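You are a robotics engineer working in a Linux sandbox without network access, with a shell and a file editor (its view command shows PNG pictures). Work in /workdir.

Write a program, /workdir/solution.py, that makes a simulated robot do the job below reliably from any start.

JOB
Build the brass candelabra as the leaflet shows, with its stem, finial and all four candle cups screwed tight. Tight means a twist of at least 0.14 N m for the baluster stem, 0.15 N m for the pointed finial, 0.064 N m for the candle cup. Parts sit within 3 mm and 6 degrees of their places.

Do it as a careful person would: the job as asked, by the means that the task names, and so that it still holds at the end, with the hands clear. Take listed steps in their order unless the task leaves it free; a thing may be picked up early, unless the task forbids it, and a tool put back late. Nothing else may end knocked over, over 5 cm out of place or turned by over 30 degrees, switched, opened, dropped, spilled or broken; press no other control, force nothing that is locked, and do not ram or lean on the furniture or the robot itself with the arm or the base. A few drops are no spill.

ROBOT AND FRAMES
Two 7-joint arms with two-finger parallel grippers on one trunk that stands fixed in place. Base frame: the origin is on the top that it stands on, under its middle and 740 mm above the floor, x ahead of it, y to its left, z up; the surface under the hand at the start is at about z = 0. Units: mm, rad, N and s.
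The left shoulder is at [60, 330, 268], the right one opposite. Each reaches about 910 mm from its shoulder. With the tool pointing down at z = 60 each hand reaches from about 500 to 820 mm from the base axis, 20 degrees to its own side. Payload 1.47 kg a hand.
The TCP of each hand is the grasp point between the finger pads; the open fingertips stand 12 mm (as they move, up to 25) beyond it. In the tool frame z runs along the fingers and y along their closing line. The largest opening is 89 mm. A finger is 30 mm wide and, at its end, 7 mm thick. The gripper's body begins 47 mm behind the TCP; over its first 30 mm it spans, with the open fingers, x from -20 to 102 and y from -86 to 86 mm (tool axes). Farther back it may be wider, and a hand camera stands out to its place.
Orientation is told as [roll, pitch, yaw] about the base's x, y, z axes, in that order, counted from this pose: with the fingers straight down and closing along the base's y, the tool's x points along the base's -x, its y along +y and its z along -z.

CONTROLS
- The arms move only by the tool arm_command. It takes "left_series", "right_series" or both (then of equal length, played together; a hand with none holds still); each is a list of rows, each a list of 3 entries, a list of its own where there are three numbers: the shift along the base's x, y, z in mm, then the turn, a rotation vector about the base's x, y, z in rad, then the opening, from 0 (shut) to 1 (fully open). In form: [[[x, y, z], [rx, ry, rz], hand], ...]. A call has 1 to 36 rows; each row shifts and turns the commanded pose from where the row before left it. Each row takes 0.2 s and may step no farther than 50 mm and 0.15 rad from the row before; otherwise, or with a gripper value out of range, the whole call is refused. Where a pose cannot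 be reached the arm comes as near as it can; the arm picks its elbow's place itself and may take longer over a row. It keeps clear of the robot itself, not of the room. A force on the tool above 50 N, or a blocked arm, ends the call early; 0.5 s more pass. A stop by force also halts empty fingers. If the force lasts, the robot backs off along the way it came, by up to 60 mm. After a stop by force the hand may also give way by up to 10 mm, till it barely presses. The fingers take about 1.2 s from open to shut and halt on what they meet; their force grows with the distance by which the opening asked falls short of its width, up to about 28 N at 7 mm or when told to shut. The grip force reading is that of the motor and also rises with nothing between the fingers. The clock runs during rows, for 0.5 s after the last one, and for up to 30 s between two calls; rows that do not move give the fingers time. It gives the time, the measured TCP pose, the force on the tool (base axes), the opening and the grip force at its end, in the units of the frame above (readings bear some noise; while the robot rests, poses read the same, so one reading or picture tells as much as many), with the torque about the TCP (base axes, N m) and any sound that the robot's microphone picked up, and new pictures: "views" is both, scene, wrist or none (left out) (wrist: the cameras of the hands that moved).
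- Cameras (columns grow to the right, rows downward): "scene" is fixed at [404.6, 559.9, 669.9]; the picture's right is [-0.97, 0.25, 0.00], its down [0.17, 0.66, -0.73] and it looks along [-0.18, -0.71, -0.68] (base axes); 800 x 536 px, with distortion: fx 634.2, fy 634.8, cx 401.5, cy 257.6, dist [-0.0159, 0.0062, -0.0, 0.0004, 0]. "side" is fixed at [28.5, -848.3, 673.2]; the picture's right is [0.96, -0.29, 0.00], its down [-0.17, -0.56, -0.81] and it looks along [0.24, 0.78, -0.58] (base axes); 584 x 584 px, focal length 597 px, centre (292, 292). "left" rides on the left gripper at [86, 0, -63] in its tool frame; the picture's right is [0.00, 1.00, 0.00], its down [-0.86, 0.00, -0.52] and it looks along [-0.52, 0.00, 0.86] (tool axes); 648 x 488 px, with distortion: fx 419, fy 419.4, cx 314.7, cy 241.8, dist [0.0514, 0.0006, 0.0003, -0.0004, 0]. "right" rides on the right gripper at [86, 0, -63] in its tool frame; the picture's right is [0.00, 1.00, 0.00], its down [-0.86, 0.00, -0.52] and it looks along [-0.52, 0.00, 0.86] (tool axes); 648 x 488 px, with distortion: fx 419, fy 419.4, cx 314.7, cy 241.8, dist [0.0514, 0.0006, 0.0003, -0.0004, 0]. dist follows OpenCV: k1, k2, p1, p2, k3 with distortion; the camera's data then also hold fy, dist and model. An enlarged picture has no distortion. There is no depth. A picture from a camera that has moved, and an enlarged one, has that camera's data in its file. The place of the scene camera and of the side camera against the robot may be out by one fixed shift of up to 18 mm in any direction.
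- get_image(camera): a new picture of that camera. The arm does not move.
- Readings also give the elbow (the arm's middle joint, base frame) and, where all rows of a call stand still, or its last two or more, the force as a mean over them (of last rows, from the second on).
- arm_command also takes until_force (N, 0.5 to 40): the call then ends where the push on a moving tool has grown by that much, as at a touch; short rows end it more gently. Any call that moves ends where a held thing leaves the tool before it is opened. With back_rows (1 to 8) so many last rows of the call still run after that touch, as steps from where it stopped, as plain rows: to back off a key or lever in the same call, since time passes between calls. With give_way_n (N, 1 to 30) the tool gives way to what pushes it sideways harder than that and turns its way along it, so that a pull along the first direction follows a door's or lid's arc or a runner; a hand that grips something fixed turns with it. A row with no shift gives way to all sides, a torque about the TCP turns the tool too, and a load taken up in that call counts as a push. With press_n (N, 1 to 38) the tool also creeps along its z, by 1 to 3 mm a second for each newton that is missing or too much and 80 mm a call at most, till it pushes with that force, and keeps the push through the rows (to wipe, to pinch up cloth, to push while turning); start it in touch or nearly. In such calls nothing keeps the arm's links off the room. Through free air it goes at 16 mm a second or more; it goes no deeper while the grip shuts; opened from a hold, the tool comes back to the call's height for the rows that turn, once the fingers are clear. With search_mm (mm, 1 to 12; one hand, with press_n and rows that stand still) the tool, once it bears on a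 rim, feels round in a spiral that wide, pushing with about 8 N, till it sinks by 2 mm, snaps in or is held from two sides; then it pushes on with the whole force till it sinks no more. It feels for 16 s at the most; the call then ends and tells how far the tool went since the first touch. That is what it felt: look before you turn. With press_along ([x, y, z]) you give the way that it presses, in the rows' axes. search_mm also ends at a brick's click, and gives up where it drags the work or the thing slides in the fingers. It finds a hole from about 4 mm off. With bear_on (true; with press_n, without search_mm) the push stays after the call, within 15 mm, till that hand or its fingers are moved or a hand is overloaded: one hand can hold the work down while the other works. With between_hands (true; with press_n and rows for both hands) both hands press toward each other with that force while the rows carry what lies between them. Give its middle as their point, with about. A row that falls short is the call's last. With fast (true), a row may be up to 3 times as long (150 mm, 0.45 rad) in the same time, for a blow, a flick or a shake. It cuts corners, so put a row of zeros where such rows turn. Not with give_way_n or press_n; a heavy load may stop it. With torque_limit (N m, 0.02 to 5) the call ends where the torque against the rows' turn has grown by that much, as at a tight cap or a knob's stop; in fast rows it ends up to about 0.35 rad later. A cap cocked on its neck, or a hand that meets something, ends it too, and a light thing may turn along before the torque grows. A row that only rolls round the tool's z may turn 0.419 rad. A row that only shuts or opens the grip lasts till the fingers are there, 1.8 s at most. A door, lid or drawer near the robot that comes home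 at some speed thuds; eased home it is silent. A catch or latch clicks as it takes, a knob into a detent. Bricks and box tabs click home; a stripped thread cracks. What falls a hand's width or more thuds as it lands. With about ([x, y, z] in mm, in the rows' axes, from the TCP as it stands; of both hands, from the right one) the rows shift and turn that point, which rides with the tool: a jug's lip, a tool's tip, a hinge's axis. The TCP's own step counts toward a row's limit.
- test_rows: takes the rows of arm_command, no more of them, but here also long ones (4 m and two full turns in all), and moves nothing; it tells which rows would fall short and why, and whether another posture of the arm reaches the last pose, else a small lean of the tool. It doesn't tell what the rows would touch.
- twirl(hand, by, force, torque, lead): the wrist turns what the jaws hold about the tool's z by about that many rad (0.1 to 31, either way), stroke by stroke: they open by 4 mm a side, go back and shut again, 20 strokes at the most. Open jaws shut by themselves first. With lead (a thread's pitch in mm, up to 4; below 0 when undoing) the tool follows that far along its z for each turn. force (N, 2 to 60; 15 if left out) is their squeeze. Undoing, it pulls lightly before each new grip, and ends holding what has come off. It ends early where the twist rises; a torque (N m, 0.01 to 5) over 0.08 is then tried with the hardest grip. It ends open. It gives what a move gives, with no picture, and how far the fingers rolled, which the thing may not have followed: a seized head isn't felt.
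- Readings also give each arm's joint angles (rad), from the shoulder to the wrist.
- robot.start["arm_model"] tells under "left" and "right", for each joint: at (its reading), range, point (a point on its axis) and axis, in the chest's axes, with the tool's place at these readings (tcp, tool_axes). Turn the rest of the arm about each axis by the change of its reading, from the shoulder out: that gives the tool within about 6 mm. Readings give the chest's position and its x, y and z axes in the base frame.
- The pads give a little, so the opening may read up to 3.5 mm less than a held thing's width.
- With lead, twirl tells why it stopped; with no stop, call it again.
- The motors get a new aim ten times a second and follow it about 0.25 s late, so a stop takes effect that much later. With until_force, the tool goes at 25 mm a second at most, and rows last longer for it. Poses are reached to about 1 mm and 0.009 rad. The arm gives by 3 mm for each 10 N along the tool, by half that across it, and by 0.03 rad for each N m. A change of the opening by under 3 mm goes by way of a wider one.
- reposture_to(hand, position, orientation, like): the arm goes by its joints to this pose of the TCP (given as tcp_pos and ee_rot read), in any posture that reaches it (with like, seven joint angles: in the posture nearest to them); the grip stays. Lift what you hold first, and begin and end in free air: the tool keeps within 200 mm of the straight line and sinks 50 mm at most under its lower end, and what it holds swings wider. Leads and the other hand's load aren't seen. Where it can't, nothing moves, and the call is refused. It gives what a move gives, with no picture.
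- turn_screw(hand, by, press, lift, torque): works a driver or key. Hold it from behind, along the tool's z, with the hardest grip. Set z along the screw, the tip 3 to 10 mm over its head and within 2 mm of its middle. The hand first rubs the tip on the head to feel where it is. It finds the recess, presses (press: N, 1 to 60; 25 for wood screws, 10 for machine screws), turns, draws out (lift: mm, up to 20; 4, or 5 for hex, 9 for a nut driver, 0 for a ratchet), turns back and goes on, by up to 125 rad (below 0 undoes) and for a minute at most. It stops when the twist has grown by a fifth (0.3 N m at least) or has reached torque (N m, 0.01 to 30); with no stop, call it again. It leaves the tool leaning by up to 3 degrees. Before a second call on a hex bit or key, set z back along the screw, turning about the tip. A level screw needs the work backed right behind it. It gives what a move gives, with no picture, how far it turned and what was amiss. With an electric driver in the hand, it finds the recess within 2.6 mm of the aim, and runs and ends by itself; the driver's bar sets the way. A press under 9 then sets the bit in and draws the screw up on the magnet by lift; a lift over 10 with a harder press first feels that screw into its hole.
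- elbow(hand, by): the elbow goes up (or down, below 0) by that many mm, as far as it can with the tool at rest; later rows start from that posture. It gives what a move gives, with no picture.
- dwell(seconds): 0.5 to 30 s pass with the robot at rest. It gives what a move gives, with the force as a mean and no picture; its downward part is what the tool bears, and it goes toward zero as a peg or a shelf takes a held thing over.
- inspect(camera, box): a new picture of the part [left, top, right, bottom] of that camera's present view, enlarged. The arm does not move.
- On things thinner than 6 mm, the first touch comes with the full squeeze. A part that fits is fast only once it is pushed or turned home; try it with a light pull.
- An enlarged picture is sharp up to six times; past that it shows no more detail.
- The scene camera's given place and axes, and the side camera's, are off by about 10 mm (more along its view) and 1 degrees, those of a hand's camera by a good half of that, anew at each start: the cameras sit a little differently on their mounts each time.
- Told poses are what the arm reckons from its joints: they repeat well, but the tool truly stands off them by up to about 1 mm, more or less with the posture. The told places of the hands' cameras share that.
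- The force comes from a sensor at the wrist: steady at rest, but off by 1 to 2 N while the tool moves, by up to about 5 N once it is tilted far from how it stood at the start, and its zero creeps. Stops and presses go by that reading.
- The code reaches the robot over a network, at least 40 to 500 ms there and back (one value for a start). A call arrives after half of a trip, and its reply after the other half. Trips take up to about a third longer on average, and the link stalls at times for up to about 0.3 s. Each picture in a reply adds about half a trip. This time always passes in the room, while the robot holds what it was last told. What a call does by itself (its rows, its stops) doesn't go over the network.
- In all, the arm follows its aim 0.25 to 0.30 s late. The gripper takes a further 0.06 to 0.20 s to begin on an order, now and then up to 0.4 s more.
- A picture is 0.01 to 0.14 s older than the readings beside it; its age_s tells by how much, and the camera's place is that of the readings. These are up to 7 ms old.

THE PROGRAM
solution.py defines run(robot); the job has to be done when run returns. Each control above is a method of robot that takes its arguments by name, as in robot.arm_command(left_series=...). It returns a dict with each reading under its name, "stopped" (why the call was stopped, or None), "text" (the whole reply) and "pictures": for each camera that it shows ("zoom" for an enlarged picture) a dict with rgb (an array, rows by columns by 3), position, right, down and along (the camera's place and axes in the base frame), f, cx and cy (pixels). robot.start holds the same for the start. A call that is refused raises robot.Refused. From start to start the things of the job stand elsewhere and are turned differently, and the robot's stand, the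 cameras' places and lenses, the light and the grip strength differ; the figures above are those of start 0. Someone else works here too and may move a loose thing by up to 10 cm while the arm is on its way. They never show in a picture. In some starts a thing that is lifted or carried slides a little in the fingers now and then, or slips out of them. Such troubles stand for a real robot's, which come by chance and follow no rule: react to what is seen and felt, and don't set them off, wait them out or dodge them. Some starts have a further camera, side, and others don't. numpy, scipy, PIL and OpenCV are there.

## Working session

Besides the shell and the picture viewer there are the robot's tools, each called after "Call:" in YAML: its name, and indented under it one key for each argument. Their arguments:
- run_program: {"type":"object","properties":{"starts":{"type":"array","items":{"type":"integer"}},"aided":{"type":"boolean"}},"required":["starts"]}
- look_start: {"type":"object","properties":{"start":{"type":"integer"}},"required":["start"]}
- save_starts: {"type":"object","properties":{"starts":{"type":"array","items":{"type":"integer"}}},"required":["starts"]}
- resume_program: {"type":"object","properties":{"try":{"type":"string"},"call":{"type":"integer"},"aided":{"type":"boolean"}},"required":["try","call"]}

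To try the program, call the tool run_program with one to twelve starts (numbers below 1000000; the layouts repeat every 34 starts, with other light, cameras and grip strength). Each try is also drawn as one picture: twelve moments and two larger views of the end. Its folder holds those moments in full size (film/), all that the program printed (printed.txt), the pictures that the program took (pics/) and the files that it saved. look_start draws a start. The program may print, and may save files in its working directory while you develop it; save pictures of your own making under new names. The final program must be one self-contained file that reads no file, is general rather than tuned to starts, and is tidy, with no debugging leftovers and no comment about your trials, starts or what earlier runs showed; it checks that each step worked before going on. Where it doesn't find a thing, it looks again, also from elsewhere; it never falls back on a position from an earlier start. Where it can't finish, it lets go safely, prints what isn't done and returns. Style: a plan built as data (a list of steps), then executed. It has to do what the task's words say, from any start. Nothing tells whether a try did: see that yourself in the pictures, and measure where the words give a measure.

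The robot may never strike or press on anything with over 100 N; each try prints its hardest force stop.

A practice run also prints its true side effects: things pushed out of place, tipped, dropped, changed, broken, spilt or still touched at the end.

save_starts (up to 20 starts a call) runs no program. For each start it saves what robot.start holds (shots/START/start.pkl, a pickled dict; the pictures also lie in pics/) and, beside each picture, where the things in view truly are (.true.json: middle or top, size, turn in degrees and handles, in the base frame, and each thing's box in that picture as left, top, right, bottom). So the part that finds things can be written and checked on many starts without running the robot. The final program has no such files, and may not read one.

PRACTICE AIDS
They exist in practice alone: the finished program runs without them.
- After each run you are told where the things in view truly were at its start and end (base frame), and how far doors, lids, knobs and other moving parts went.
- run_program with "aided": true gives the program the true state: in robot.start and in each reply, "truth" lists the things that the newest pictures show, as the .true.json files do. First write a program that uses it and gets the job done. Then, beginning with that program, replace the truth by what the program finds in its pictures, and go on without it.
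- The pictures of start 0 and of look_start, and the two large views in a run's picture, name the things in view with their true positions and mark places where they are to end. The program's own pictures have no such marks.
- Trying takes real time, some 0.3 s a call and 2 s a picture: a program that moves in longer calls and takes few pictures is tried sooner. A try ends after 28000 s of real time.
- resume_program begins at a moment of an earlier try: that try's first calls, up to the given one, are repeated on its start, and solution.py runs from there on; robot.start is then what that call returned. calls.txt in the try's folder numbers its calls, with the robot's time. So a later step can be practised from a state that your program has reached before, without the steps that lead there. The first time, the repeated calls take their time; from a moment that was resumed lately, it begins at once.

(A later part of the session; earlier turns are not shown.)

```bash
cd /workdir && cat src/l_build.py
```

```text
# ---------------------------------------------------------------- building

@dataclass(frozen=True)
class Joint:
    """How a part joins its host."""
    host: str
    seats: list  # the part's poses in the host's frame
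    depth: float  # how far it goes down over the stud or into the hole
    pitch: float = 0.0
    turns: float = 0.0
    twist: float = 0.0  # N m that count as tight
    press: float = 0.0  # N with which the foot is held down meanwhile


JOINTS = {
    "stem": Joint("foot", [pose(33.7 * Z)], 14.3, pitch=1.25, turns=4.6, twist=0.14, press=6),
    "hub": Joint("stem", [pose(105.2 * Z)], 29.8),
    "finial": Joint("hub", [pose(18 * Z)], 11.8, pitch=1.0, turns=5.8, twist=0.15, press=6),
    "arm": Joint("hub", [pose(HOLE_CIRCLE * quarter @ X + Z, quarter) for quarter in QUARTERS], 17.0),
    "pan": Joint("arm", [pose((ARM_REACH, 0, 46))], 12.0),
    "cup": Joint("arm", [pose((ARM_REACH, 0, 47.3))], 10.7, pitch=1.0, turns=3.0, twist=0.064, press=3),
}
TIPS = (HOLE_CIRCLE + ARM_REACH) * np.array([quarter @ X for quarter in QUARTERS])
IN_THE_WAY = {"stem": 0, "hub": 90, "finial": 90, "arm": 135, "pan": 160, "cup": 160}  # nearer to the site, a part would be shut in
PROBES = [np.zeros(3)] + [radius * turn(Z * (k + 0.3) * 2 * np.pi / count) @ X for radius, count in ((1.2, 5), (2.4, 9)) for k in range(count)]
GIVE = np.array([0.15, 0.15, 0.3])  # mm for each N


class Builder(Handler):
    """The steps of the plan."""

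    def site_costs(self, places):
        """How much trouble it would be to build at each place."""
        tips = places[:, None, None] + np.array([TIPS @ turn(Z * by).T for by in STEPS_ROUND[:6]])[..., :2]
        costs = cramped(tips).sum(2).min(1) + 8 * ramp(150 - self.ground.at(self.ground.elbow_room, places), 0, 40)
        for part in self.loose():
            if part.kind != "foot":
                beyond = {"pan": 90, "cup": 90, "arm": 45}.get(part.kind, 0)
                costs += np.min([ramp(apart(places, hand.chain.shoulder) + beyond, 610, 660)
                                 + (not 200 < apart(part.centre, hand.chain.shoulder) < 700) for hand in self.hands], 0)
                costs += (1.5 if part.kind == "arm" else 1) * (apart(places, part.centre) < IN_THE_WAY[part.kind])
        return costs

    def choose_site(self):
        """Takes the foot's own place for the site, unless another one is clearly better."""
        foot, places = self.the("foot"), self.ground.places[::3, ::3].reshape(-1, 2)
        places = places[(self.ground.at(self.ground.room, places) > 66) & (apart(places, foot.centre) < 400)]
        places = np.r_[[foot.centre[:2]], places]
        crowd = sum(cKDTree(part.skin[:, :2]).query(places)[0] < 68 for part in self.loose() if part is not foot)
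        costs = self.site_costs(places)
        costs[1:] += 1.5 + apart(places[1:], foot.centre) / 200 + crowd[1:] + 5 * (foot.tilt > 0.1)
        costs[0] += 100 * (foot.tilt > 0.1)
        self.site = places[costs.argmin()]
        if not self.planner(foot).transfer(self.hands, foot, Goal(spun(pose((*self.site, 100))), lambda grasp, tools: True)):
            self.site = places[0]
        note("SITE", foot.centre, costs[0], self.site, costs.min())  # DEV

    def clear_site(self):
        """Sets aside the parts that the candelabra would shut in."""
        moves = apart(self.the("foot").centre, self.site) > 5
        for part in sorted(self.loose(), key=lambda part: -part.centre[2]):
            if part.kind != "foot" and (apart(part.centre, self.site) < IN_THE_WAY[part.kind]
                                        or moves and apart(part.skin, self.site).min() < 68):
                self.uncover(part)
                self.set_aside(part)

    def stand_foot(self):
        """Brings the foot to the site, carrying it just over what lies between."""
        foot = self.the("foot")
        if apart(foot.centre, self.site) > 5 and not foot.mounted:
            self.uncover(foot)
            goal = Goal(spun(pose((*self.site, 0))), lambda grasp, tools: lean_of(tools) < 1.1)
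            hand = self.plan_and_pick(foot, goal)
            if hand:
                planner, load = self.planner(foot), apply(hand.hold, foot.shape.skin)
                target = pose((*self.site, 0), upended(foot.frame, Z))
                for height in (20, 40, 65, 95):
                    way = [shifted(frame, (height - frame[2, 3]) * Z) @ inverse(hand.hold) for frame in (foot.frame, target)]
                    if planner.follow(hand, *way, hand.joints, float(hand.gap), load)[1] < 9 and hand.can_move(*way):
                        hand.way_out = []
                        hand.go(*way, step=15)
                        self.check_grasp(hand)
                        break
                else:
                    target = self.carry(hand, goal).goal
                self.lower_and_release(hand, target)
        foot.mounted, self.site = True, foot.centre[:2]

    def the(self, kind):
        """The part of a kind that is to be dealt with next."""
        parts = self.loose(kind) or self.mounted(kind)[:COUNTS[kind] == 1]
        if not parts:
            raise Lost(f"no {kind} is to be seen")
        return min(parts, key=lambda part: 0 if self.site is None else apart(part.centre, self.site))

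    def seats(self, kind):
        """The hosts of the parts of this kind, each with the pose that such a part is to have."""
        return [(host, host.frame @ seat) for host in self.mounted(JOINTS[kind].host) for seat in JOINTS[kind].seats]

    def free_seats(self, kind):
        return [(host, seat) for host, seat in self.seats(kind)
                if all(apart(part.frame[:3, 3], seat[:3, 3]) > 12 for part in self.mounted(kind))]

    def seat_of(self, part):
        seat = min((seat for _, seat in self.seats(part.kind)), key=lambda seat: apart(seat[:3, 3], part.frame[:3, 3]))
        return pose(seat[:3, 3], upended(seat if part.kind == "arm" else part.frame, Z))

    def seat_goal(self, kind):
        joint, frames = JOINTS[kind], [pose(seat[:3, 3], upended(seat, Z)) for _, seat in self.free_seats(kind)]
        frames = frames if kind == "arm" else [frame for seat in frames for frame in spun(seat)]
        costs = np.array([cramped(apply(frame, TIPS)).sum() if kind == "hub" else 0 for frame in frames])
        lean = 0.12 if joint.pitch else 0.9
        return Goal(frames, lambda grasp, tools: grasp.pinch.firm & (lean_of(tools) < lean), costs - costs.min(), joint.depth)

    def locate_host(self, hand, host, point):
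        """Looks closely at a part of the candelabra, and lets the others follow what is seen."""
        views = self.look(hand, (point + host.centre) / 2, 0.55 * host.shape.span + 14)
        slack = (4, 4, 2, 1.5, 1.5, 4) if host.kind == "arm" else (4, 4, 1.5, 0.1, 0.1, 10)
        seen = self.refit(host, views, slack, reach=(8, 4, 2, 1))
        if seen.support < FOUND:
            raise Lost(f"the {host.kind} is not where it was")
        if host.kind == "arm":
            axis = self.mounted("hub")[0].centre
            self.move_candelabra(by=bearing(turn(-Z * bearing(point - axis)) @ (apply(seen.frame, ARM_REACH * X + 46 * Z) - axis)))
            self.move_candelabra((seen.frame - host.frame)[:3, 3] * [1, 1, 0])
        else:
            self.move_candelabra((seen.frame - host.frame)[:3, 3] * [1, 1, 0])
            if host.kind == "hub":
                by = bearing(host.frame[:3, :3].T @ seen.frame[:3, 0])
                self.move_candelabra(by=(by + np.pi / 4) % (np.pi / 2) - np.pi / 4)
                seen.frame[:3, :3] = host.frame[:3, :3]
        host.frame = seen.frame

    def insert(self, hand, goal):
        """Brings the part in the hand over its stud or into its hole, as far as it goes without turning."""
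        part, joint = hand.held, JOINTS[hand.held.kind]
        aim = self.carry(hand, goal).goal[:3, 3]

        def nearest_seat():
            return min(self.free_seats(part.kind), key=lambda entry: apart(entry[1][:3, 3], aim))

        for probes in (PROBES[:6], PROBES):
            self.locate_host(hand, nearest_seat()[0], aim)
            seat = nearest_seat()[1]
            seat = pose(seat[:3, 3], upended(seat if part.kind == "arm" else part.frame, Z))
            end = seat @ inverse(hand.hold)
            if np.isinf(self.planner(part).crowding(end, float(hand.gap))):
                raise Setback(f"the hand has no room at the seat of the {part.kind}")
            hand.go(shifted(end, (joint.depth + 15) * Z), step=20)
            for probe in probes:
                if self.sink(hand, shifted(end, probe), joint):
                    part.mounted = True
                    return
            hand.go(shifted(end, (joint.depth + 55) * Z), step=15, settle=1)
            self.check_grasp(hand)
        raise Setback(f"the {part.kind} does not go on")

    def sink(self, hand, end, joint):
        """Lowers the part towards its seat, giving way where it rubs; tells whether it got there."""
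        start = shifted(end, (joint.depth + 2.5) * Z)
        hand.go(shifted(hand.tool, max(0, (start - hand.tool)[2, 3]) * Z), start, step=5, settle=1)
        hand.go(start, settle=2)
        rest, stop = hand.force, joint.pitch * joint.turns
        for guard in (4, 5, 7, 9):
            aside = GIVE * (hand.force - rest) * [1, 1, 0]
            hand.command([(aside, np.zeros(3))] + [(-1.5 * Z, np.zeros(3))] * int((hand.tool - end)[2, 3] / 1.5 + 3), until_force=guard)
            left = (hand.tool - end)[2, 3]
            note("SINK", left.round(1), hand.force - rest, (hand.tool - end)[:2, 3])  # DEV
            if left < stop + 2 or (left > joint.depth - 2 and guard > 4):
                break
        return left < stop + 3

    def screw(self, hand, part, turns):
        """Turns the part in the hand by about so many turns and on till it is tight, then lets go."""
        joint, turned_by, top = JOINTS[part.kind], 0.0, hand.tool[2, 3]
        hand.held, part.checked = None, False
        while not part.tight and turned_by < (joint.turns + 2.5) * 2 * np.pi:
            if hand.roll_room(1) < 1.2:
                self.regrip(hand, hand.roll_room(-1) - 0.35, top - joint.pitch * min(turns, turned_by / (2 * np.pi)))
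            free_run = (turns - 0.35) * 2 * np.pi - turned_by
            by = min(hand.roll_room(1) - 0.35, free_run if free_run > 0.4 else 3)
            ran = hand.roll(by, step=0.41 if free_run > 0.4 else 0.1, axis=-Z, press_n=4, torque_limit=joint.twist + 0.02)
            turned_by += by
            note("STROKE", round(turned_by / 2 / np.pi, 2), hand.tool[:3, 3], hand.force, hand.torque)  # DEV
            if not ran:
                self.regrip(hand, max(0.2, 2 - hand.roll_room(1)), top - joint.pitch * min(turns, turned_by / (2 * np.pi)))
                part.tight = self.tighten(hand, joint)
        hand.set_gap(hand.pinch.width + 14)
        if not part.tight:
            raise Setback(f"the {part.kind} does not get tight")

    def regrip(self, hand, back, height):
        """Opens the fingers, rolls back and shuts them again at this height."""
        hand.set_gap(hand.pinch.width + 10)
        hand.roll(-back, axis=-Z, lift=height + 1 - hand.tool[2, 3])
        rest = hand.force
        hand.set_gap(0)
        if abs(hand.gap - hand.pinch.width) > 4.5:
            hand.set_gap(hand.pinch.width + 14)
            raise Setback("the part is no longer between the fingers")
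        hand.command([(GIVE * (hand.force - rest) * [1, 1, 0], np.zeros(3))])

    def tighten(self, hand, joint):
        """Turns on in small steps till the twist stays well above what is asked; tells whether it did."""
        rest, twists, aim = hand.torque[2], [0.0], 2 * joint.twist
        hand.command([Hand.STILL] * 4, press_n=joint.press)
        for _ in range(20):
            hand.command([(np.zeros(3), -Z * np.clip((aim - twists[-1]) / 3, 0.025, 0.07)), Hand.STILL, Hand.STILL])
            twists.append(hand.torque[2] - rest)
            note("TWIST", round(twists[-1], 2), hand.force)  # DEV
            if min(twists[-2:]) > 0.85 * aim or min(twists[-4:]) > joint.twist + 0.04:
                return True
        return np.median(twists[-6:]) > joint.twist + 0.02

    def check_seat(self, hand, part):
        """Looks whether a part that has been let go sits as it should; if it is off its seat, it counts as loose again."""
        joint, seat = JOINTS[part.kind], self.seat_of(part)
        views = self.look(hand, apply(seat, part.shape.middle), 0.55 * part.shape.span + 18)
        slack, fits = (4, 4, 3, 2, 2, 4 if part.kind == "arm" else 10), []
        for share in (0, 0.5, 1):
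            part.frame = shifted(seat, share * joint.depth * Z)
            fits.append(self.refit(part, views, slack, reach=(6, 3, 1.5, 1)))
        seen = max(fits, key=lambda seen: seen.support)
        off = (seen.frame - seat)[:3, 3]
        note("SEAT", part.kind, off, round(np.degrees(seen.tilt), 1), round(seen.support, 2))  # DEV
        part.frame = seen.frame if seen.support > FOUND else seat
        if seen.support > FOUND and abs(off[2] - 0.5) < 2.7 + (joint.depth if joint.pitch else 0) and seen.tilt < 0.09:
            part.tight &= off[2] < 3
            if part.kind in ("stem", "hub", "finial"):
                part.frame = pose(seat[:3, 3] + off[2] * Z * (off[2] > 3), upended(seen.frame, Z))
                self.move_candelabra(off * [1, 1, 0])
        elif not part.tight:
            part.mounted = False
            raise (Setback if seen.support > FOUND else Lost)(f"the {part.kind} does not sit in its place")
        part.checked = True

    def back_off(self, hand, part):
        hand.go(shifted(hand.tool, (JOINTS[part.kind].depth + 55) * Z), step=15, settle=1)
        self.check_seat(hand, part)

    def mount(self, kind, count):
        """Puts a part on the candelabra, so that it has so many of that kind, and screws it tight if it has a thread."""
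        joint = JOINTS[kind]
        if len(self.mounted(kind)) < count:
            part, goal = self.the(kind), self.seat_goal(kind)
            hand = self.take(part, goal)
            self.insert(hand, goal)
            if joint.pitch and lean_of(hand.tool) < 0.05 and apart(hand.tool[:3, 3], part.frame[:3, 3]) < 2.5:
                self.screw(hand, part, joint.turns)
            else:
                hand.let_go(Grasp(None, hand.pinch).gap)
            self.back_off(hand, part)
        for part in self.mounted(kind):
            if not part.checked or (joint.pitch and not part.tight):
                self.revisit(part)

    def revisit(self, part):
        """Goes back to a part on the candelabra, to check its seat and to turn it till it is tight."""
        joint, pinch = JOINTS[part.kind], PINCHES[part.kind][0]
        grasp = Grasp(tool_down(pinch.point + (fingertip(pinch.width) - pinch.depth) * Z, 0), pinch)
        goal = Goal(spun(pose(self.seat_of(part)[:3, 3])), lambda grasp, tools: True, depth=joint.depth)
        routes = [self.planner(part).bring(hand, part, grasp, goal) for hand in self.hands]
        for route in sorted(filter(None, routes), key=lambda route: route.cost):
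            hand = route.hand
            hand.opening = grasp.gap / FULL_GAP
            if self.enter(route):
                self.check_seat(hand, part)
                if joint.pitch and not part.tight:
                    self.grip(hand, part, pose(part.frame[:3, 3], route.goal[:3, :3]) @ grasp.tool, pinch)
                    self.screw(hand, part, max(0, (part.frame - self.seat_of(part))[2, 3] / joint.pitch - 1.5))
                    self.back_off(hand, part)
                    if not part.tight:
                        raise Setback(f"the {part.kind} is not screwed home")
                return
        raise Setback(f"there is no way to the {part.kind}")

    def free_hands(self):
        """Sets down what the hands hold and takes them up."""
        for hand in sorted(self.hands, key=lambda hand: hand.presents):
            if hand.held:
                hand.presents = False
                self.set_down(hand)
            elif hand.opening == 0:
                hand.set_gap(hand.gap + 14)
            self.rise(hand)

    def withdraw(self):
        for hand in self.hands:
            self.park(hand)

    def perform(self, action, *arguments):
        """Does one step of the plan, starting it anew after a setback; tells whether it is done."""
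        for _ in range(TRIES):
            try:
                self.free_hands()
                if self.stale and action != "make_room":
                    self.take_stock()
                getattr(self, action)(*arguments)
                return True
            except (Setback, self.robot.Refused) as setback:
                print(f"{action}{arguments}: {setback}")
                note("SETBACK", action, arguments, setback)  # DEV
                self.stale |= isinstance(setback, Lost)
        return False


TRIES = 8
PLAN = [
    ("make_room",),
    ("choose_site",),
    ("clear_site",),
    ("stand_foot",),
    ("mount", "stem", 1),
    ("mount", "hub", 1),
    ("mount", "finial", 1),
    *[("mount", kind, count) for kind in ("arm", "pan", "cup") for count in (1, 2, 3, 4)],
    ("withdraw",),
]


def run(robot):
    builder = Builder(robot)
    for number, step in enumerate(PLAN):
        note("STEP", step)  # DEV
        if not builder.perform(*step):
            builder.perform("withdraw")
            print("Not done:", *PLAN[number:-1])
            return
    print("The candelabra is built.")
```

```bash
cd /workdir && cat src/f_find.py src/e_fit.py; cat dev/plantest.py; cat dev/hooks.py; cat dev/sub.py
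```

```text
# ---------------------------------------------------------------- finding the parts

WORK_AREA = np.array([[-40, -500], [680, 660]])
COUNTS = {"foot": 1, "stem": 1, "pan": 4, "hub": 1, "finial": 1, "cup": 4, "arm": 4}
USUAL_RATING = {"foot": 0.056, "stem": 0.125, "pan": 0.082, "hub": 0.072, "finial": 0.2, "cup": 0.125, "arm": 0.14}
PEG_TOP = 16.0


def laid_flat(view, image, height, step):
    """The image as it falls on a level plane over the work area, in cells of `step` mm (x down, y across)."""
    camera = inverse(view.camera)
    to_camera = np.c_[step * camera[:3, 1], step * camera[:3, 0], apply(camera, np.r_[WORK_AREA[0], height])]
    scale = image.shape[1] / view.size[0]
    to_pixels = np.r_[np.c_[np.diag(view.focal) * scale, (view.centre + 0.5) * scale - 0.5], [Z]] @ to_camera
    size = (np.diff(WORK_AREA, axis=0)[0, ::-1] // step).astype(int)
    return cv2.warpPerspective(image, to_pixels, size, flags=cv2.INTER_LINEAR | cv2.WARP_INVERSE_MAP)


class BrassVolume:
    """For every small cell over the table, the share of the views that see brass through it."""

    STEP, LOW = 2.0, np.r_[WORK_AREA[0], -6]

    def __init__(self, views):
        votes = []
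        for view in views:
            brass = cv2.morphologyEx(view.brass(), cv2.MORPH_CLOSE, np.ones((3, 3)))
            weight = (0.5 + 0.5 * np.maximum(brass, view.table())) * view.lens.beside_fingers
            votes.append(np.uint8(255 * np.dstack([brass * weight, weight])))
        levels = []
        for height in np.arange(self.LOW[2], 150, self.STEP):
            total = sum(laid_flat(view, vote, height, self.STEP).astype(np.uint16) for view, vote in zip(views, votes))
            levels.append(np.uint8(total[..., 0] * np.float32(250) / (total[..., 1] + 130)))
        self.cells = np.stack(levels, -1)

    def at(self, points):
        index = np.moveaxis((points - np.float32(self.LOW)) / self.STEP + 0.5, -1, 0).astype(np.intp)
        return self.cells.ravel()[np.ravel_multi_index(index, self.cells.shape, mode="clip")] / np.float32(250)

    def seeds(self):
        return np.argwhere(self.cells[::2, ::2, ::2] > 120) * 2 * self.STEP + self.LOW

    def erase(self, shape, frame):
        """Takes a part that has been found out of the volume."""
        seeds = np.argwhere(self.cells > 60)
        seeds = seeds[np.linalg.norm(seeds * self.STEP + self.LOW - apply(frame, shape.middle), axis=1) < shape.span]
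        explained = shape.distance(apply(inverse(frame), seeds * self.STEP + self.LOW)) < 3
        self.cells[tuple(seeds[explained].T)] = 60

    def match(self, shape, rotations, positions, count):
        """How well each pose fits: brass inside the shape and none just outside it."""
        scores = []
        probes = np.float32([shape.inside[:count], shape.outside[:count]]).reshape(-1, 3)
        for i in range(0, len(positions), 2000):
            points = probes @ np.float32(rotations[i:i + 2000]).transpose(0, 2, 1) + np.float32(positions[i:i + 2000, None])
            values = self.at(points).reshape(len(points), 2, -1).mean(2)
            sunk = np.maximum(-points[:, :points.shape[1] // 2, 2].min(1) - 2, 0)
            scores.append(values[:, 0] - values[:, 1] - 0.02 * sunk)
        return np.concatenate(scores)

    def climb(self, shape, frame, freedom, random):
        """Improves a pose by random trials; freedom scales the three shifts and the three turns."""
        centre, rotation = apply(frame, shape.middle), frame[:3, :3]
        for size in np.geomspace(3, 0.6, 7):
            trials = random.normal(size=(60, 6)) * freedom * size * np.r_[1, 1, 1, [3 / shape.span] * 3]
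            trials[0] = 0
            rotations = turn(trials[:, 3:]) @ rotation
            scores = self.match(shape, rotations, centre + trials[:, :3] - rotations @ shape.middle, 300)
            best = trials[np.argsort(-scores)[:5]].mean(0)
            centre, rotation = centre + best[:3], turn(best[3:]) @ rotation
        return float(scores.max()), pose(centre - rotation @ shape.middle, rotation)

    def upright_poses(self, kind):
        seeds = self.seeds()
        spots = np.unique(seeds[seeds[:, 2] < 40, :2], axis=0)
        positions = np.concatenate([np.c_[spots, np.full(len(spots), z)] for z in ((0, PEG_TOP) if kind == "pan" else (0,))])
        return np.broadcast_to(np.eye(3), (len(positions), 3, 3)), positions

    def tumbled_poses(self, kind, random):
        """For the cells that stand out most in each patch of the table, the turns that suit them best."""
        shape, seeds = SHAPES[kind], self.seeds()
        seeds = seeds[(seeds[:, 2] > 0) & (seeds[:, 2] < 60)]
        ring = 0.6 * shape.girth * np.array([turn(Z * k * np.pi / 4) @ X for k in range(8)])
        standing_out = self.at(seeds) - self.at(seeds[:, None] + ring).mean(1)
        seeds = seeds[np.argsort(-standing_out)[:np.sum(standing_out > 0.1)]]
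        patch = seeds[:, :2] // 16 @ [1, 1000]
        seeds = seeds[np.sort(np.concatenate([np.flatnonzero(patch == label)[:6] for label in np.unique(patch)] + [[]]).astype(int))[:900]]
        turns = Rotation.random(4000 if kind == "arm" else 400, rng=random).as_matrix()
        probes = np.float32((shape.inside[:16] - shape.heart) @ turns.transpose(0, 2, 1))
        best = np.array([np.argsort(-self.at(probes + np.float32(seed)).sum(1))[:30] for seed in seeds], int).ravel()
        return turns[best], np.repeat(seeds, 30, 0) - turns[best] @ shape.heart

    def candidates(self, kind, upright, wanted):
        """The best distinct poses for a kind of part, standing upright or lying anyhow, with their scores."""
        shape, random = SHAPES[kind], np.random.default_rng(0)
        rotations, positions = self.upright_poses(kind) if upright else self.tumbled_poses(kind, random)
        if not len(positions):
            return []
        freedom = np.array([1, 1, 0, 0, 0, 0] if upright else [1] * 6)
        best = distinct(kind, self.match(shape, rotations, positions, 100), rotations, positions, 14, wanted * (2 if upright else 8))
        scores, frames = map(np.array, zip(*(self.climb(shape, pose(positions[i], rotations[i]), freedom, random) for i in best)))
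        return [(scores[i], frames[i]) for i in distinct(kind, scores, frames[:, :3, :3], frames[:, :3, 3], 10, wanted)]


def distinct(kind, scores, rotations, positions, spacing, count):
    """The numbers of the best poses, leaving out those that are much like a better one."""
    marks = np.array([(0, 0, 0), (ARM_REACH, 0, 58), (55, 0, 4)] if kind == "arm" else [(0, 0, 0), (0, 0, max(SHAPES[kind].height, 30))])
    marks = marks @ rotations.transpose(0, 2, 1) + positions[:, None]
    left, chosen = np.argsort(-scores), []
    while len(left) and len(chosen) < count:
        chosen.append(left[0])
        left = left[np.linalg.norm(marks[left] - marks[left[0]], axis=2).max(1) > spacing]
    return chosen


@dataclass(eq=False)
class Part:
    kind: str
    frame: np.ndarray
    support: float = 0.0
    mounted: bool = False
    tight: bool = False
    checked: bool = False  # seen in its seat since it was last let go

    @property
    def shape(self):
        return SHAPES[self.kind]

    @property
    def centre(self):
        return apply(self.frame, self.shape.middle)

    @property
    def skin(self):
        return apply(self.frame, self.shape.skin)

    @property
    def tilt(self):
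        return angle(self.frame[:3, 2], Z)

    def overlaps(self, other):
        if length(self.centre - other.centre) > (self.shape.span + other.shape.span) / 2:
            return False
        return any((first.shape.distance(apply(inverse(first.frame), second.skin)) < 1.5).mean() > 0.22
                   for first, second in ((self, other), (other, self)))


def views_of(part, views):
    """Cut-outs of up to eight views that show the part clear of the fingers, the closest first."""
    probes = part.skin[:20, None]
    shown = [view for view in views if view.sees(probes).all() and view.sample(view.lens.beside_fingers, probes).min() > 0.5]
    shown.sort(key=lambda view: -view.pixels_per_mm(part.centre))
    return [view.cropped(part.centre, 0.8 * part.shape.span + 10) for view in shown[:8]]


def best_fit(kind, frame, views, slack, **options):
    """Fits a part to the views, trying several turns where its holes or scallops make that matter."""
    repeat, tries = {"hub": (np.pi / 2, 5), "pan": (np.pi / 6, 2)}.get(kind, (0, 1))
    starts = [frame @ pose(rotation=turn(Z * repeat * k / tries)) for k in range(tries)]
    frame, support = max((fit(SHAPES[kind], start, views, slack, **options) for start in starts), key=lambda fitted: fitted[1])
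    return Part(kind, shifted(frame, max(0, -apply(frame, SHAPES[kind].points)[:, 2].min()) * Z), support)


def find_parts(views, wanted, known=()):
    """Looks in the views for so many parts of each kind, apart from the known ones; the plainest are taken first."""
    volume, found = BrassVolume(views), []
    for part in known:
        volume.erase(part.shape, part.frame)
    for (upright, needed), kind in itertools.product(((True, 0.55), (False, 0.6), (False, 0.55), (True, 0.4), (False, 0.4)), wanted):
        missing = wanted[kind] - sum(part.kind == kind for part in found)
        if not missing or (upright and kind == "arm"):
            continue
        rated = []
        for score, frame in volume.candidates(kind, upright, missing + 3):
            slack = (2, 2, 1, 0.1, 0.1, 10) if upright else (2, 2, 3, 5, 5, 5)
            part = best_fit(kind, frame, views_of(Part(kind, frame), views), slack, reach=(4, 2), play=0.6)
            rated.append((score * part.support / USUAL_RATING[kind], part))
        for rating, part in sorted(rated, key=lambda entry: -entry[0]):
            if DEBUG is not None:  # DEV
                DEBUG.append((rating, part))  # DEV
            if missing and rating > needed and not any(part.overlaps(other) for other in [*known, *found]):
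                found.append(part)
                volume.erase(part.shape, part.frame)
                missing -= 1
    return found

# ---------------------------------------------------------------- fitting a shape to the edges in pictures

def visible_edges(shape, frame, view):
    """Points on the edges that the view shows, the direction across each, and which of them are outlines."""
    eye = apply(inverse(frame), view.camera[:3, 3])
    middle, along, left, right = shape.edges.transpose(1, 0, 2)
    sight = unit(eye - middle)
    facing = np.c_[(left * sight).sum(1), (right * sight).sum(1)]
    outline = facing[:, 0] * facing[:, 1] < 0
    shown = outline | (shape.sharp & (facing > 0).all(1))
    middle, along, sight, outward = middle[shown], along[shown], sight[shown], (left + right)[shown]
    across = np.where(shape.sharp[shown, None], np.cross(along, sight), outward - sight * (outward * sight).sum(1)[:, None])
    across = unit(across) * np.where((across * outward).sum(1) < 0, -1, 1)[:, None]
    points = apply(frame, middle)

    cell = 1.6 * view.pixels_per_mm(frame[:3, 3])
    everything = np.concatenate([points, apply(frame, shape.points - 1.7 * shape.normals), view.screens])
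    cells = np.clip(view.project(everything), 0, view.size) // cell @ [1, view.size[0] // cell + 1]
    cells, depth = cells.astype(int), np.linalg.norm(everything - view.camera[:3, 3], axis=1)
    nearest, count = np.full(cells.max() + 1, np.inf), len(points)
    np.minimum.at(nearest, cells[count:], depth[count:])
    keep = np.flatnonzero((depth[:count] < nearest[cells[:count]] + 4) & view.sees(points))
    keep = keep[np.unique((middle[keep] // 1.5).astype(int), axis=0, return_index=True)[1]]
    return points[keep], across[keep] @ frame[:3, :3].T, outline[shown][keep]


def edge_marks(view, image, points, across, outline, reach):
    """The strongest changes met across each edge point: how far off they are (mm), and how strong (0 to 1)."""
    step = max(1 / view.pixels_per_mm(points[0]), reach / 30)
    offsets = np.arange(-int(reach / step) - 4, int(reach / step) + 5) * step
    sideways = np.cross(across, unit(points - view.camera[:3, 3]))
    lines = points[:, None] + offsets[:, None] * across[:, None]
    profile = np.mean([view.sample(image, lines + shift * sideways[:, None]) for shift in (-0.5, -0.17, 0.17, 0.5)], 0)
    slope = np.linalg.norm(ndimage.gaussian_filter1d(profile[..., :3], 1.0, axis=1, order=1), axis=2)
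    drop = np.roll(profile[..., 3], 3, 1) - np.roll(profile[..., 3], -3, 1)
    drop = np.where(outline[:, None], np.maximum(drop, 0), np.maximum(np.abs(drop), 0.25))
    before, after = np.roll(slope, 1, 1), np.roll(slope, -1, 1)
    strength = (slope > before) * (slope >= after) * slope ** 2 / (slope ** 2 + 0.012 ** 2) * (0.15 + 0.85 * drop)
    strength[:, :3] = strength[:, -3:] = 0
    place = offsets + step * (after - before) / (2 * np.maximum(2 * slope - before - after, 1e-9))
    best = np.argsort(-strength, axis=1)[:, :4]
    return np.take_along_axis(place, best, 1), np.take_along_axis(strength, best, 1)


def edge_image(view):
    return np.dstack([np.sqrt(view.rgb / np.float32(255)), view.brass()])


def fit(shape, frame, views, slack, axes=np.eye(3), reach=(5, 2, 1), play=0.3):
    """Moves a shape onto its edges in the views; gives its pose and the share of its edges that were found.

    slack: how far it may shift along (mm) and turn about (degrees) the axes; play: how far a view may be off (mm).
    """
    images = [edge_image(view) for view in views]
    stiffness = 1 / np.r_[slack[:3], np.radians(slack[3:]), np.full(2 * len(views), play)] ** 2
    moved, support = np.zeros(len(stiffness)), 0.0
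    for width in reach:
        centre, rows, marks = apply(frame, shape.middle), [], []
        for k, (view, image) in enumerate(zip(views, images)):
            points, across, outline = visible_edges(shape, frame, view)
            if len(points) > 10:
                row = np.zeros((len(points), len(stiffness)))
                row[:, :6] = np.c_[across @ axes, np.cross(points - centre, across) @ axes]
                row[:, 6 + 2 * k:8 + 2 * k] = across @ view.camera[:3, :2]
                rows.append(row)
                marks.append(edge_marks(view, image, points, across, outline, width + play))
        if not rows:
            return frame, 0.0
        rows, (places, strengths) = np.concatenate(rows), np.concatenate(marks, 1)
        change = np.r_[np.zeros(6), moved[6:]]
        moved[6:] = 0
        for blur in np.geomspace(width / 2, max(width / 5, play * 0.7), 12):
            pull = strengths * np.exp(-0.5 * ((places - (rows @ change)[:, None]) / blur) ** 2)
            weight = pull / (pull.sum(1, keepdims=True) + 0.3) / (3 * blur) ** 2
            normal = rows.T @ (rows * weight.sum(1, keepdims=True)) + np.diag(stiffness)
            change = np.linalg.solve(normal, rows.T @ (weight * places).sum(1) - stiffness * moved)
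        moved += change
        frame = shifted(turned(frame, axes @ change[3:6], centre), axes @ change[:3])
        support = float(pull.max(1).mean())
    return frame, support

exec(open('/workdir/dev/data.py').read())
exec(open('/workdir/dev/hooks.py').read())
trace=lambda *a:None
note=lambda *a:print('  ',*a,flush=True)
class R: start=pickle.load(open('/workdir/shots/0/start.pkl','rb'))
class Dry(Builder):
    def pick(s,t):
        note('PICK',describe(t)) if t.cost>2.5 or t.bring.end[2,3]<100 else 0
        h=t.fetch.hand; g=s.other(h); g.held=None; g.presents=False
        h.held,h.hold,h.pinch=t.part,inverse(t.grasp.tool),t.grasp.pinch; h.gap=np.array(h.pinch.width); h.tool=t.fetch.end; h.joints=h.chain.posture(h.tool); return True
    def enter(s,r): return True
    def check_grasp(s,h): pass
    def lower_and_release(s,h,f): h.held.frame=f; h.held=None
    def mount(s,kind,count):
        part,goal=s.the(kind),s.seat_goal(kind); h=s.take(part,goal); part.frame=s.carry(h,goal).goal; part.mounted=True; h.held=None
def _go(s,*f,**k):
    s.tool=f[-1]
    if s.held: s.held.frame=s.tool@s.hold
Hand.go=_go; Hand.can_move=lambda *a:True
_note=note; note=lambda *a: _note(*a) if a[0]!='BRING' else 0
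def dry(P,g):
    b=Dry(R); b.parts=P; b.ground=g; b.stale=False
    for step in PLAN[1:-1]:
        try: getattr(b,step[0])(*step[1:])
        except Setback as e: print('   SETBACK',step,e); break
if __name__=='__main__':
  for d in RUNS[int(sys.argv[1])::2]:
    P=pickle.load(open(f'/workdir/runs/{d}/parts.pkl','rb')); g=pickle.load(open(f'/workdir/runs/{d}/ground.pkl','rb')); print(d); t0=time.time()
    g.elbow_room=g.STEP*ndimage.distance_transform_edt(~(np.pad(np.zeros_like(g.heights[:-1,1:-1]>0),((0,1),(1,1)),constant_values=True)|ndimage.binary_opening(g.heights>130,iterations=2)))
    dry(P,g); print('  ',round(time.time()-t0),'s',flush=True)

# ---- dev hooks
import os, pickle, time, traceback
np.set_printoptions(precision=2,suppress=True,linewidth=200)
DEBUG=None
class _D: log=None; t=0; calls=0; t0=time.time(); n=0; surveys=0
def note(*a):
    if _D.log is None: _D.log=open('log.txt','w')
    print(f"[{_D.t:.0f}s c{_D.calls} r{time.time()-_D.t0:.0f}]",*a,file=_D.log,flush=True)
def trace(hand,r):
    _D.t=r['t']; extra=[l[:150] for l in r['text'].split('\n') if not l.startswith(('left_','right_','chest','t:'))] if _D.calls else []
    note('  .',hand.side[0],r[hand.side+'_tcp_pos'],np.array(r[hand.side+'_ee_rot']),'F',r[hand.side+'_force'],'T',r[hand.side+'_wrist_torque'],'g',r[hand.side+'_finger_gap'],'q',hand.joints,*extra)
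def describe(x):
    if isinstance(x,Transfer): return f"{x.part.kind} {x.part.centre.round()} tilt {np.degrees(x.part.tilt):.0f} pinch {PINCHES[x.part.kind].index(x.grasp.pinch)} cost {x.cost:.1f} fetch {describe(x.fetch)} bring {describe(x.bring)}"
    return f"{x.hand.side[0]}{x.end[:3,3].round()} lean {np.degrees(lean_of(x.end)):.0f} c{x.cost:.1f}"
def keep(bench,views):
    note('STOCK',len(bench.parts),[(p.kind,p.centre.round().astype(int).tolist(),int(np.degrees(p.tilt)),round(p.support,2)) for p in bench.loose()])
    pickle.dump(dict(parts=[(p.kind,p.frame,p.support,p.mounted) for p in bench.parts],ground=bench.ground.__dict__,
        lens={h.side:h.lens.__dict__ for h in bench.hands},views=[dict(v.__dict__,rgb=cv2.imencode('.jpg',v.rgb,[1,95])[1],lens='left' if v.lens is bench.hands[0].lens else 'right') for v in views]),open(f'stock{_D.surveys}.pkl','wb')); _D.surveys+=1
def record(part,seen,views,tag='fit',axes=np.eye(3)):
    _D.n+=1; d=(seen.centre-part.centre)@axes; w=np.degrees(rotation_vector(seen.frame[:3,:3]@part.frame[:3,:3].T))@axes
    note(tag.upper(),_D.n,part.kind,'at',seen.frame[:3,3],'moved',d,w,'support',round(seen.support,2))
    os.makedirs('fits',exist_ok=True); ims=[]
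    for v in views[:2]:
        im=v.rgb.copy(); p,a,o=visible_edges(part.shape,seen.frame,v)
        for uv in (v.project(p) if len(p) else []): cv2.circle(im,tuple((uv*8).round().astype(int).tolist()),8,(255,0,0),-1,cv2.LINE_AA,3)
        ims.append(cv2.resize(im,(648,488)))
    if ims: cv2.imwrite(f'fits/{_D.n:03d}_{tag}_{part.kind}.jpg',np.hstack(ims)[:,:,::-1])
    pickle.dump(dict(kind=part.kind,guess=part.frame,seen=seen.frame,axes=axes,views=[dict(v.__dict__,rgb=cv2.imencode('.jpg',v.rgb,[1,95])[1],screens=np.float16(v.screens),load=np.float16(v.load),lens=dict(mount=v.lens.mount,table_tint=v.lens.table_tint)) for v in views]),open(f'fits/{_D.n:03d}.pkl','wb'))
class _Count:
    def __init__(s,r): s._r=r; s.start=r.start; s.Refused=r.Refused
    def __getattr__(s,k):
        f=getattr(s._r,k)
        def g(**a):
            _D.calls+=1
            return f(**a)
        return g
_run=run
def run(robot):
    try: _run(_Count(robot))
    except Exception: note(traceback.format_exc()); raise
def sub(f,a,b,n=1):
    f='/workdir/src/'+f+'.py'; s=open(f).read(); assert s.count(a)>=1,(f,a); open(f,'w').write(s.replace(a,b) if n==0 else s.replace(a,b,n))
def fn(f,start,end,new):
    """replace from the text `start` up to (not including) the text `end`"""
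    f='/workdir/src/'+f+'.py'; s=open(f).read(); i=s.index(start); j=s.index(end,i+1) if end else len(s); open(f,'w').write(s[:i]+new+s[j:])
```

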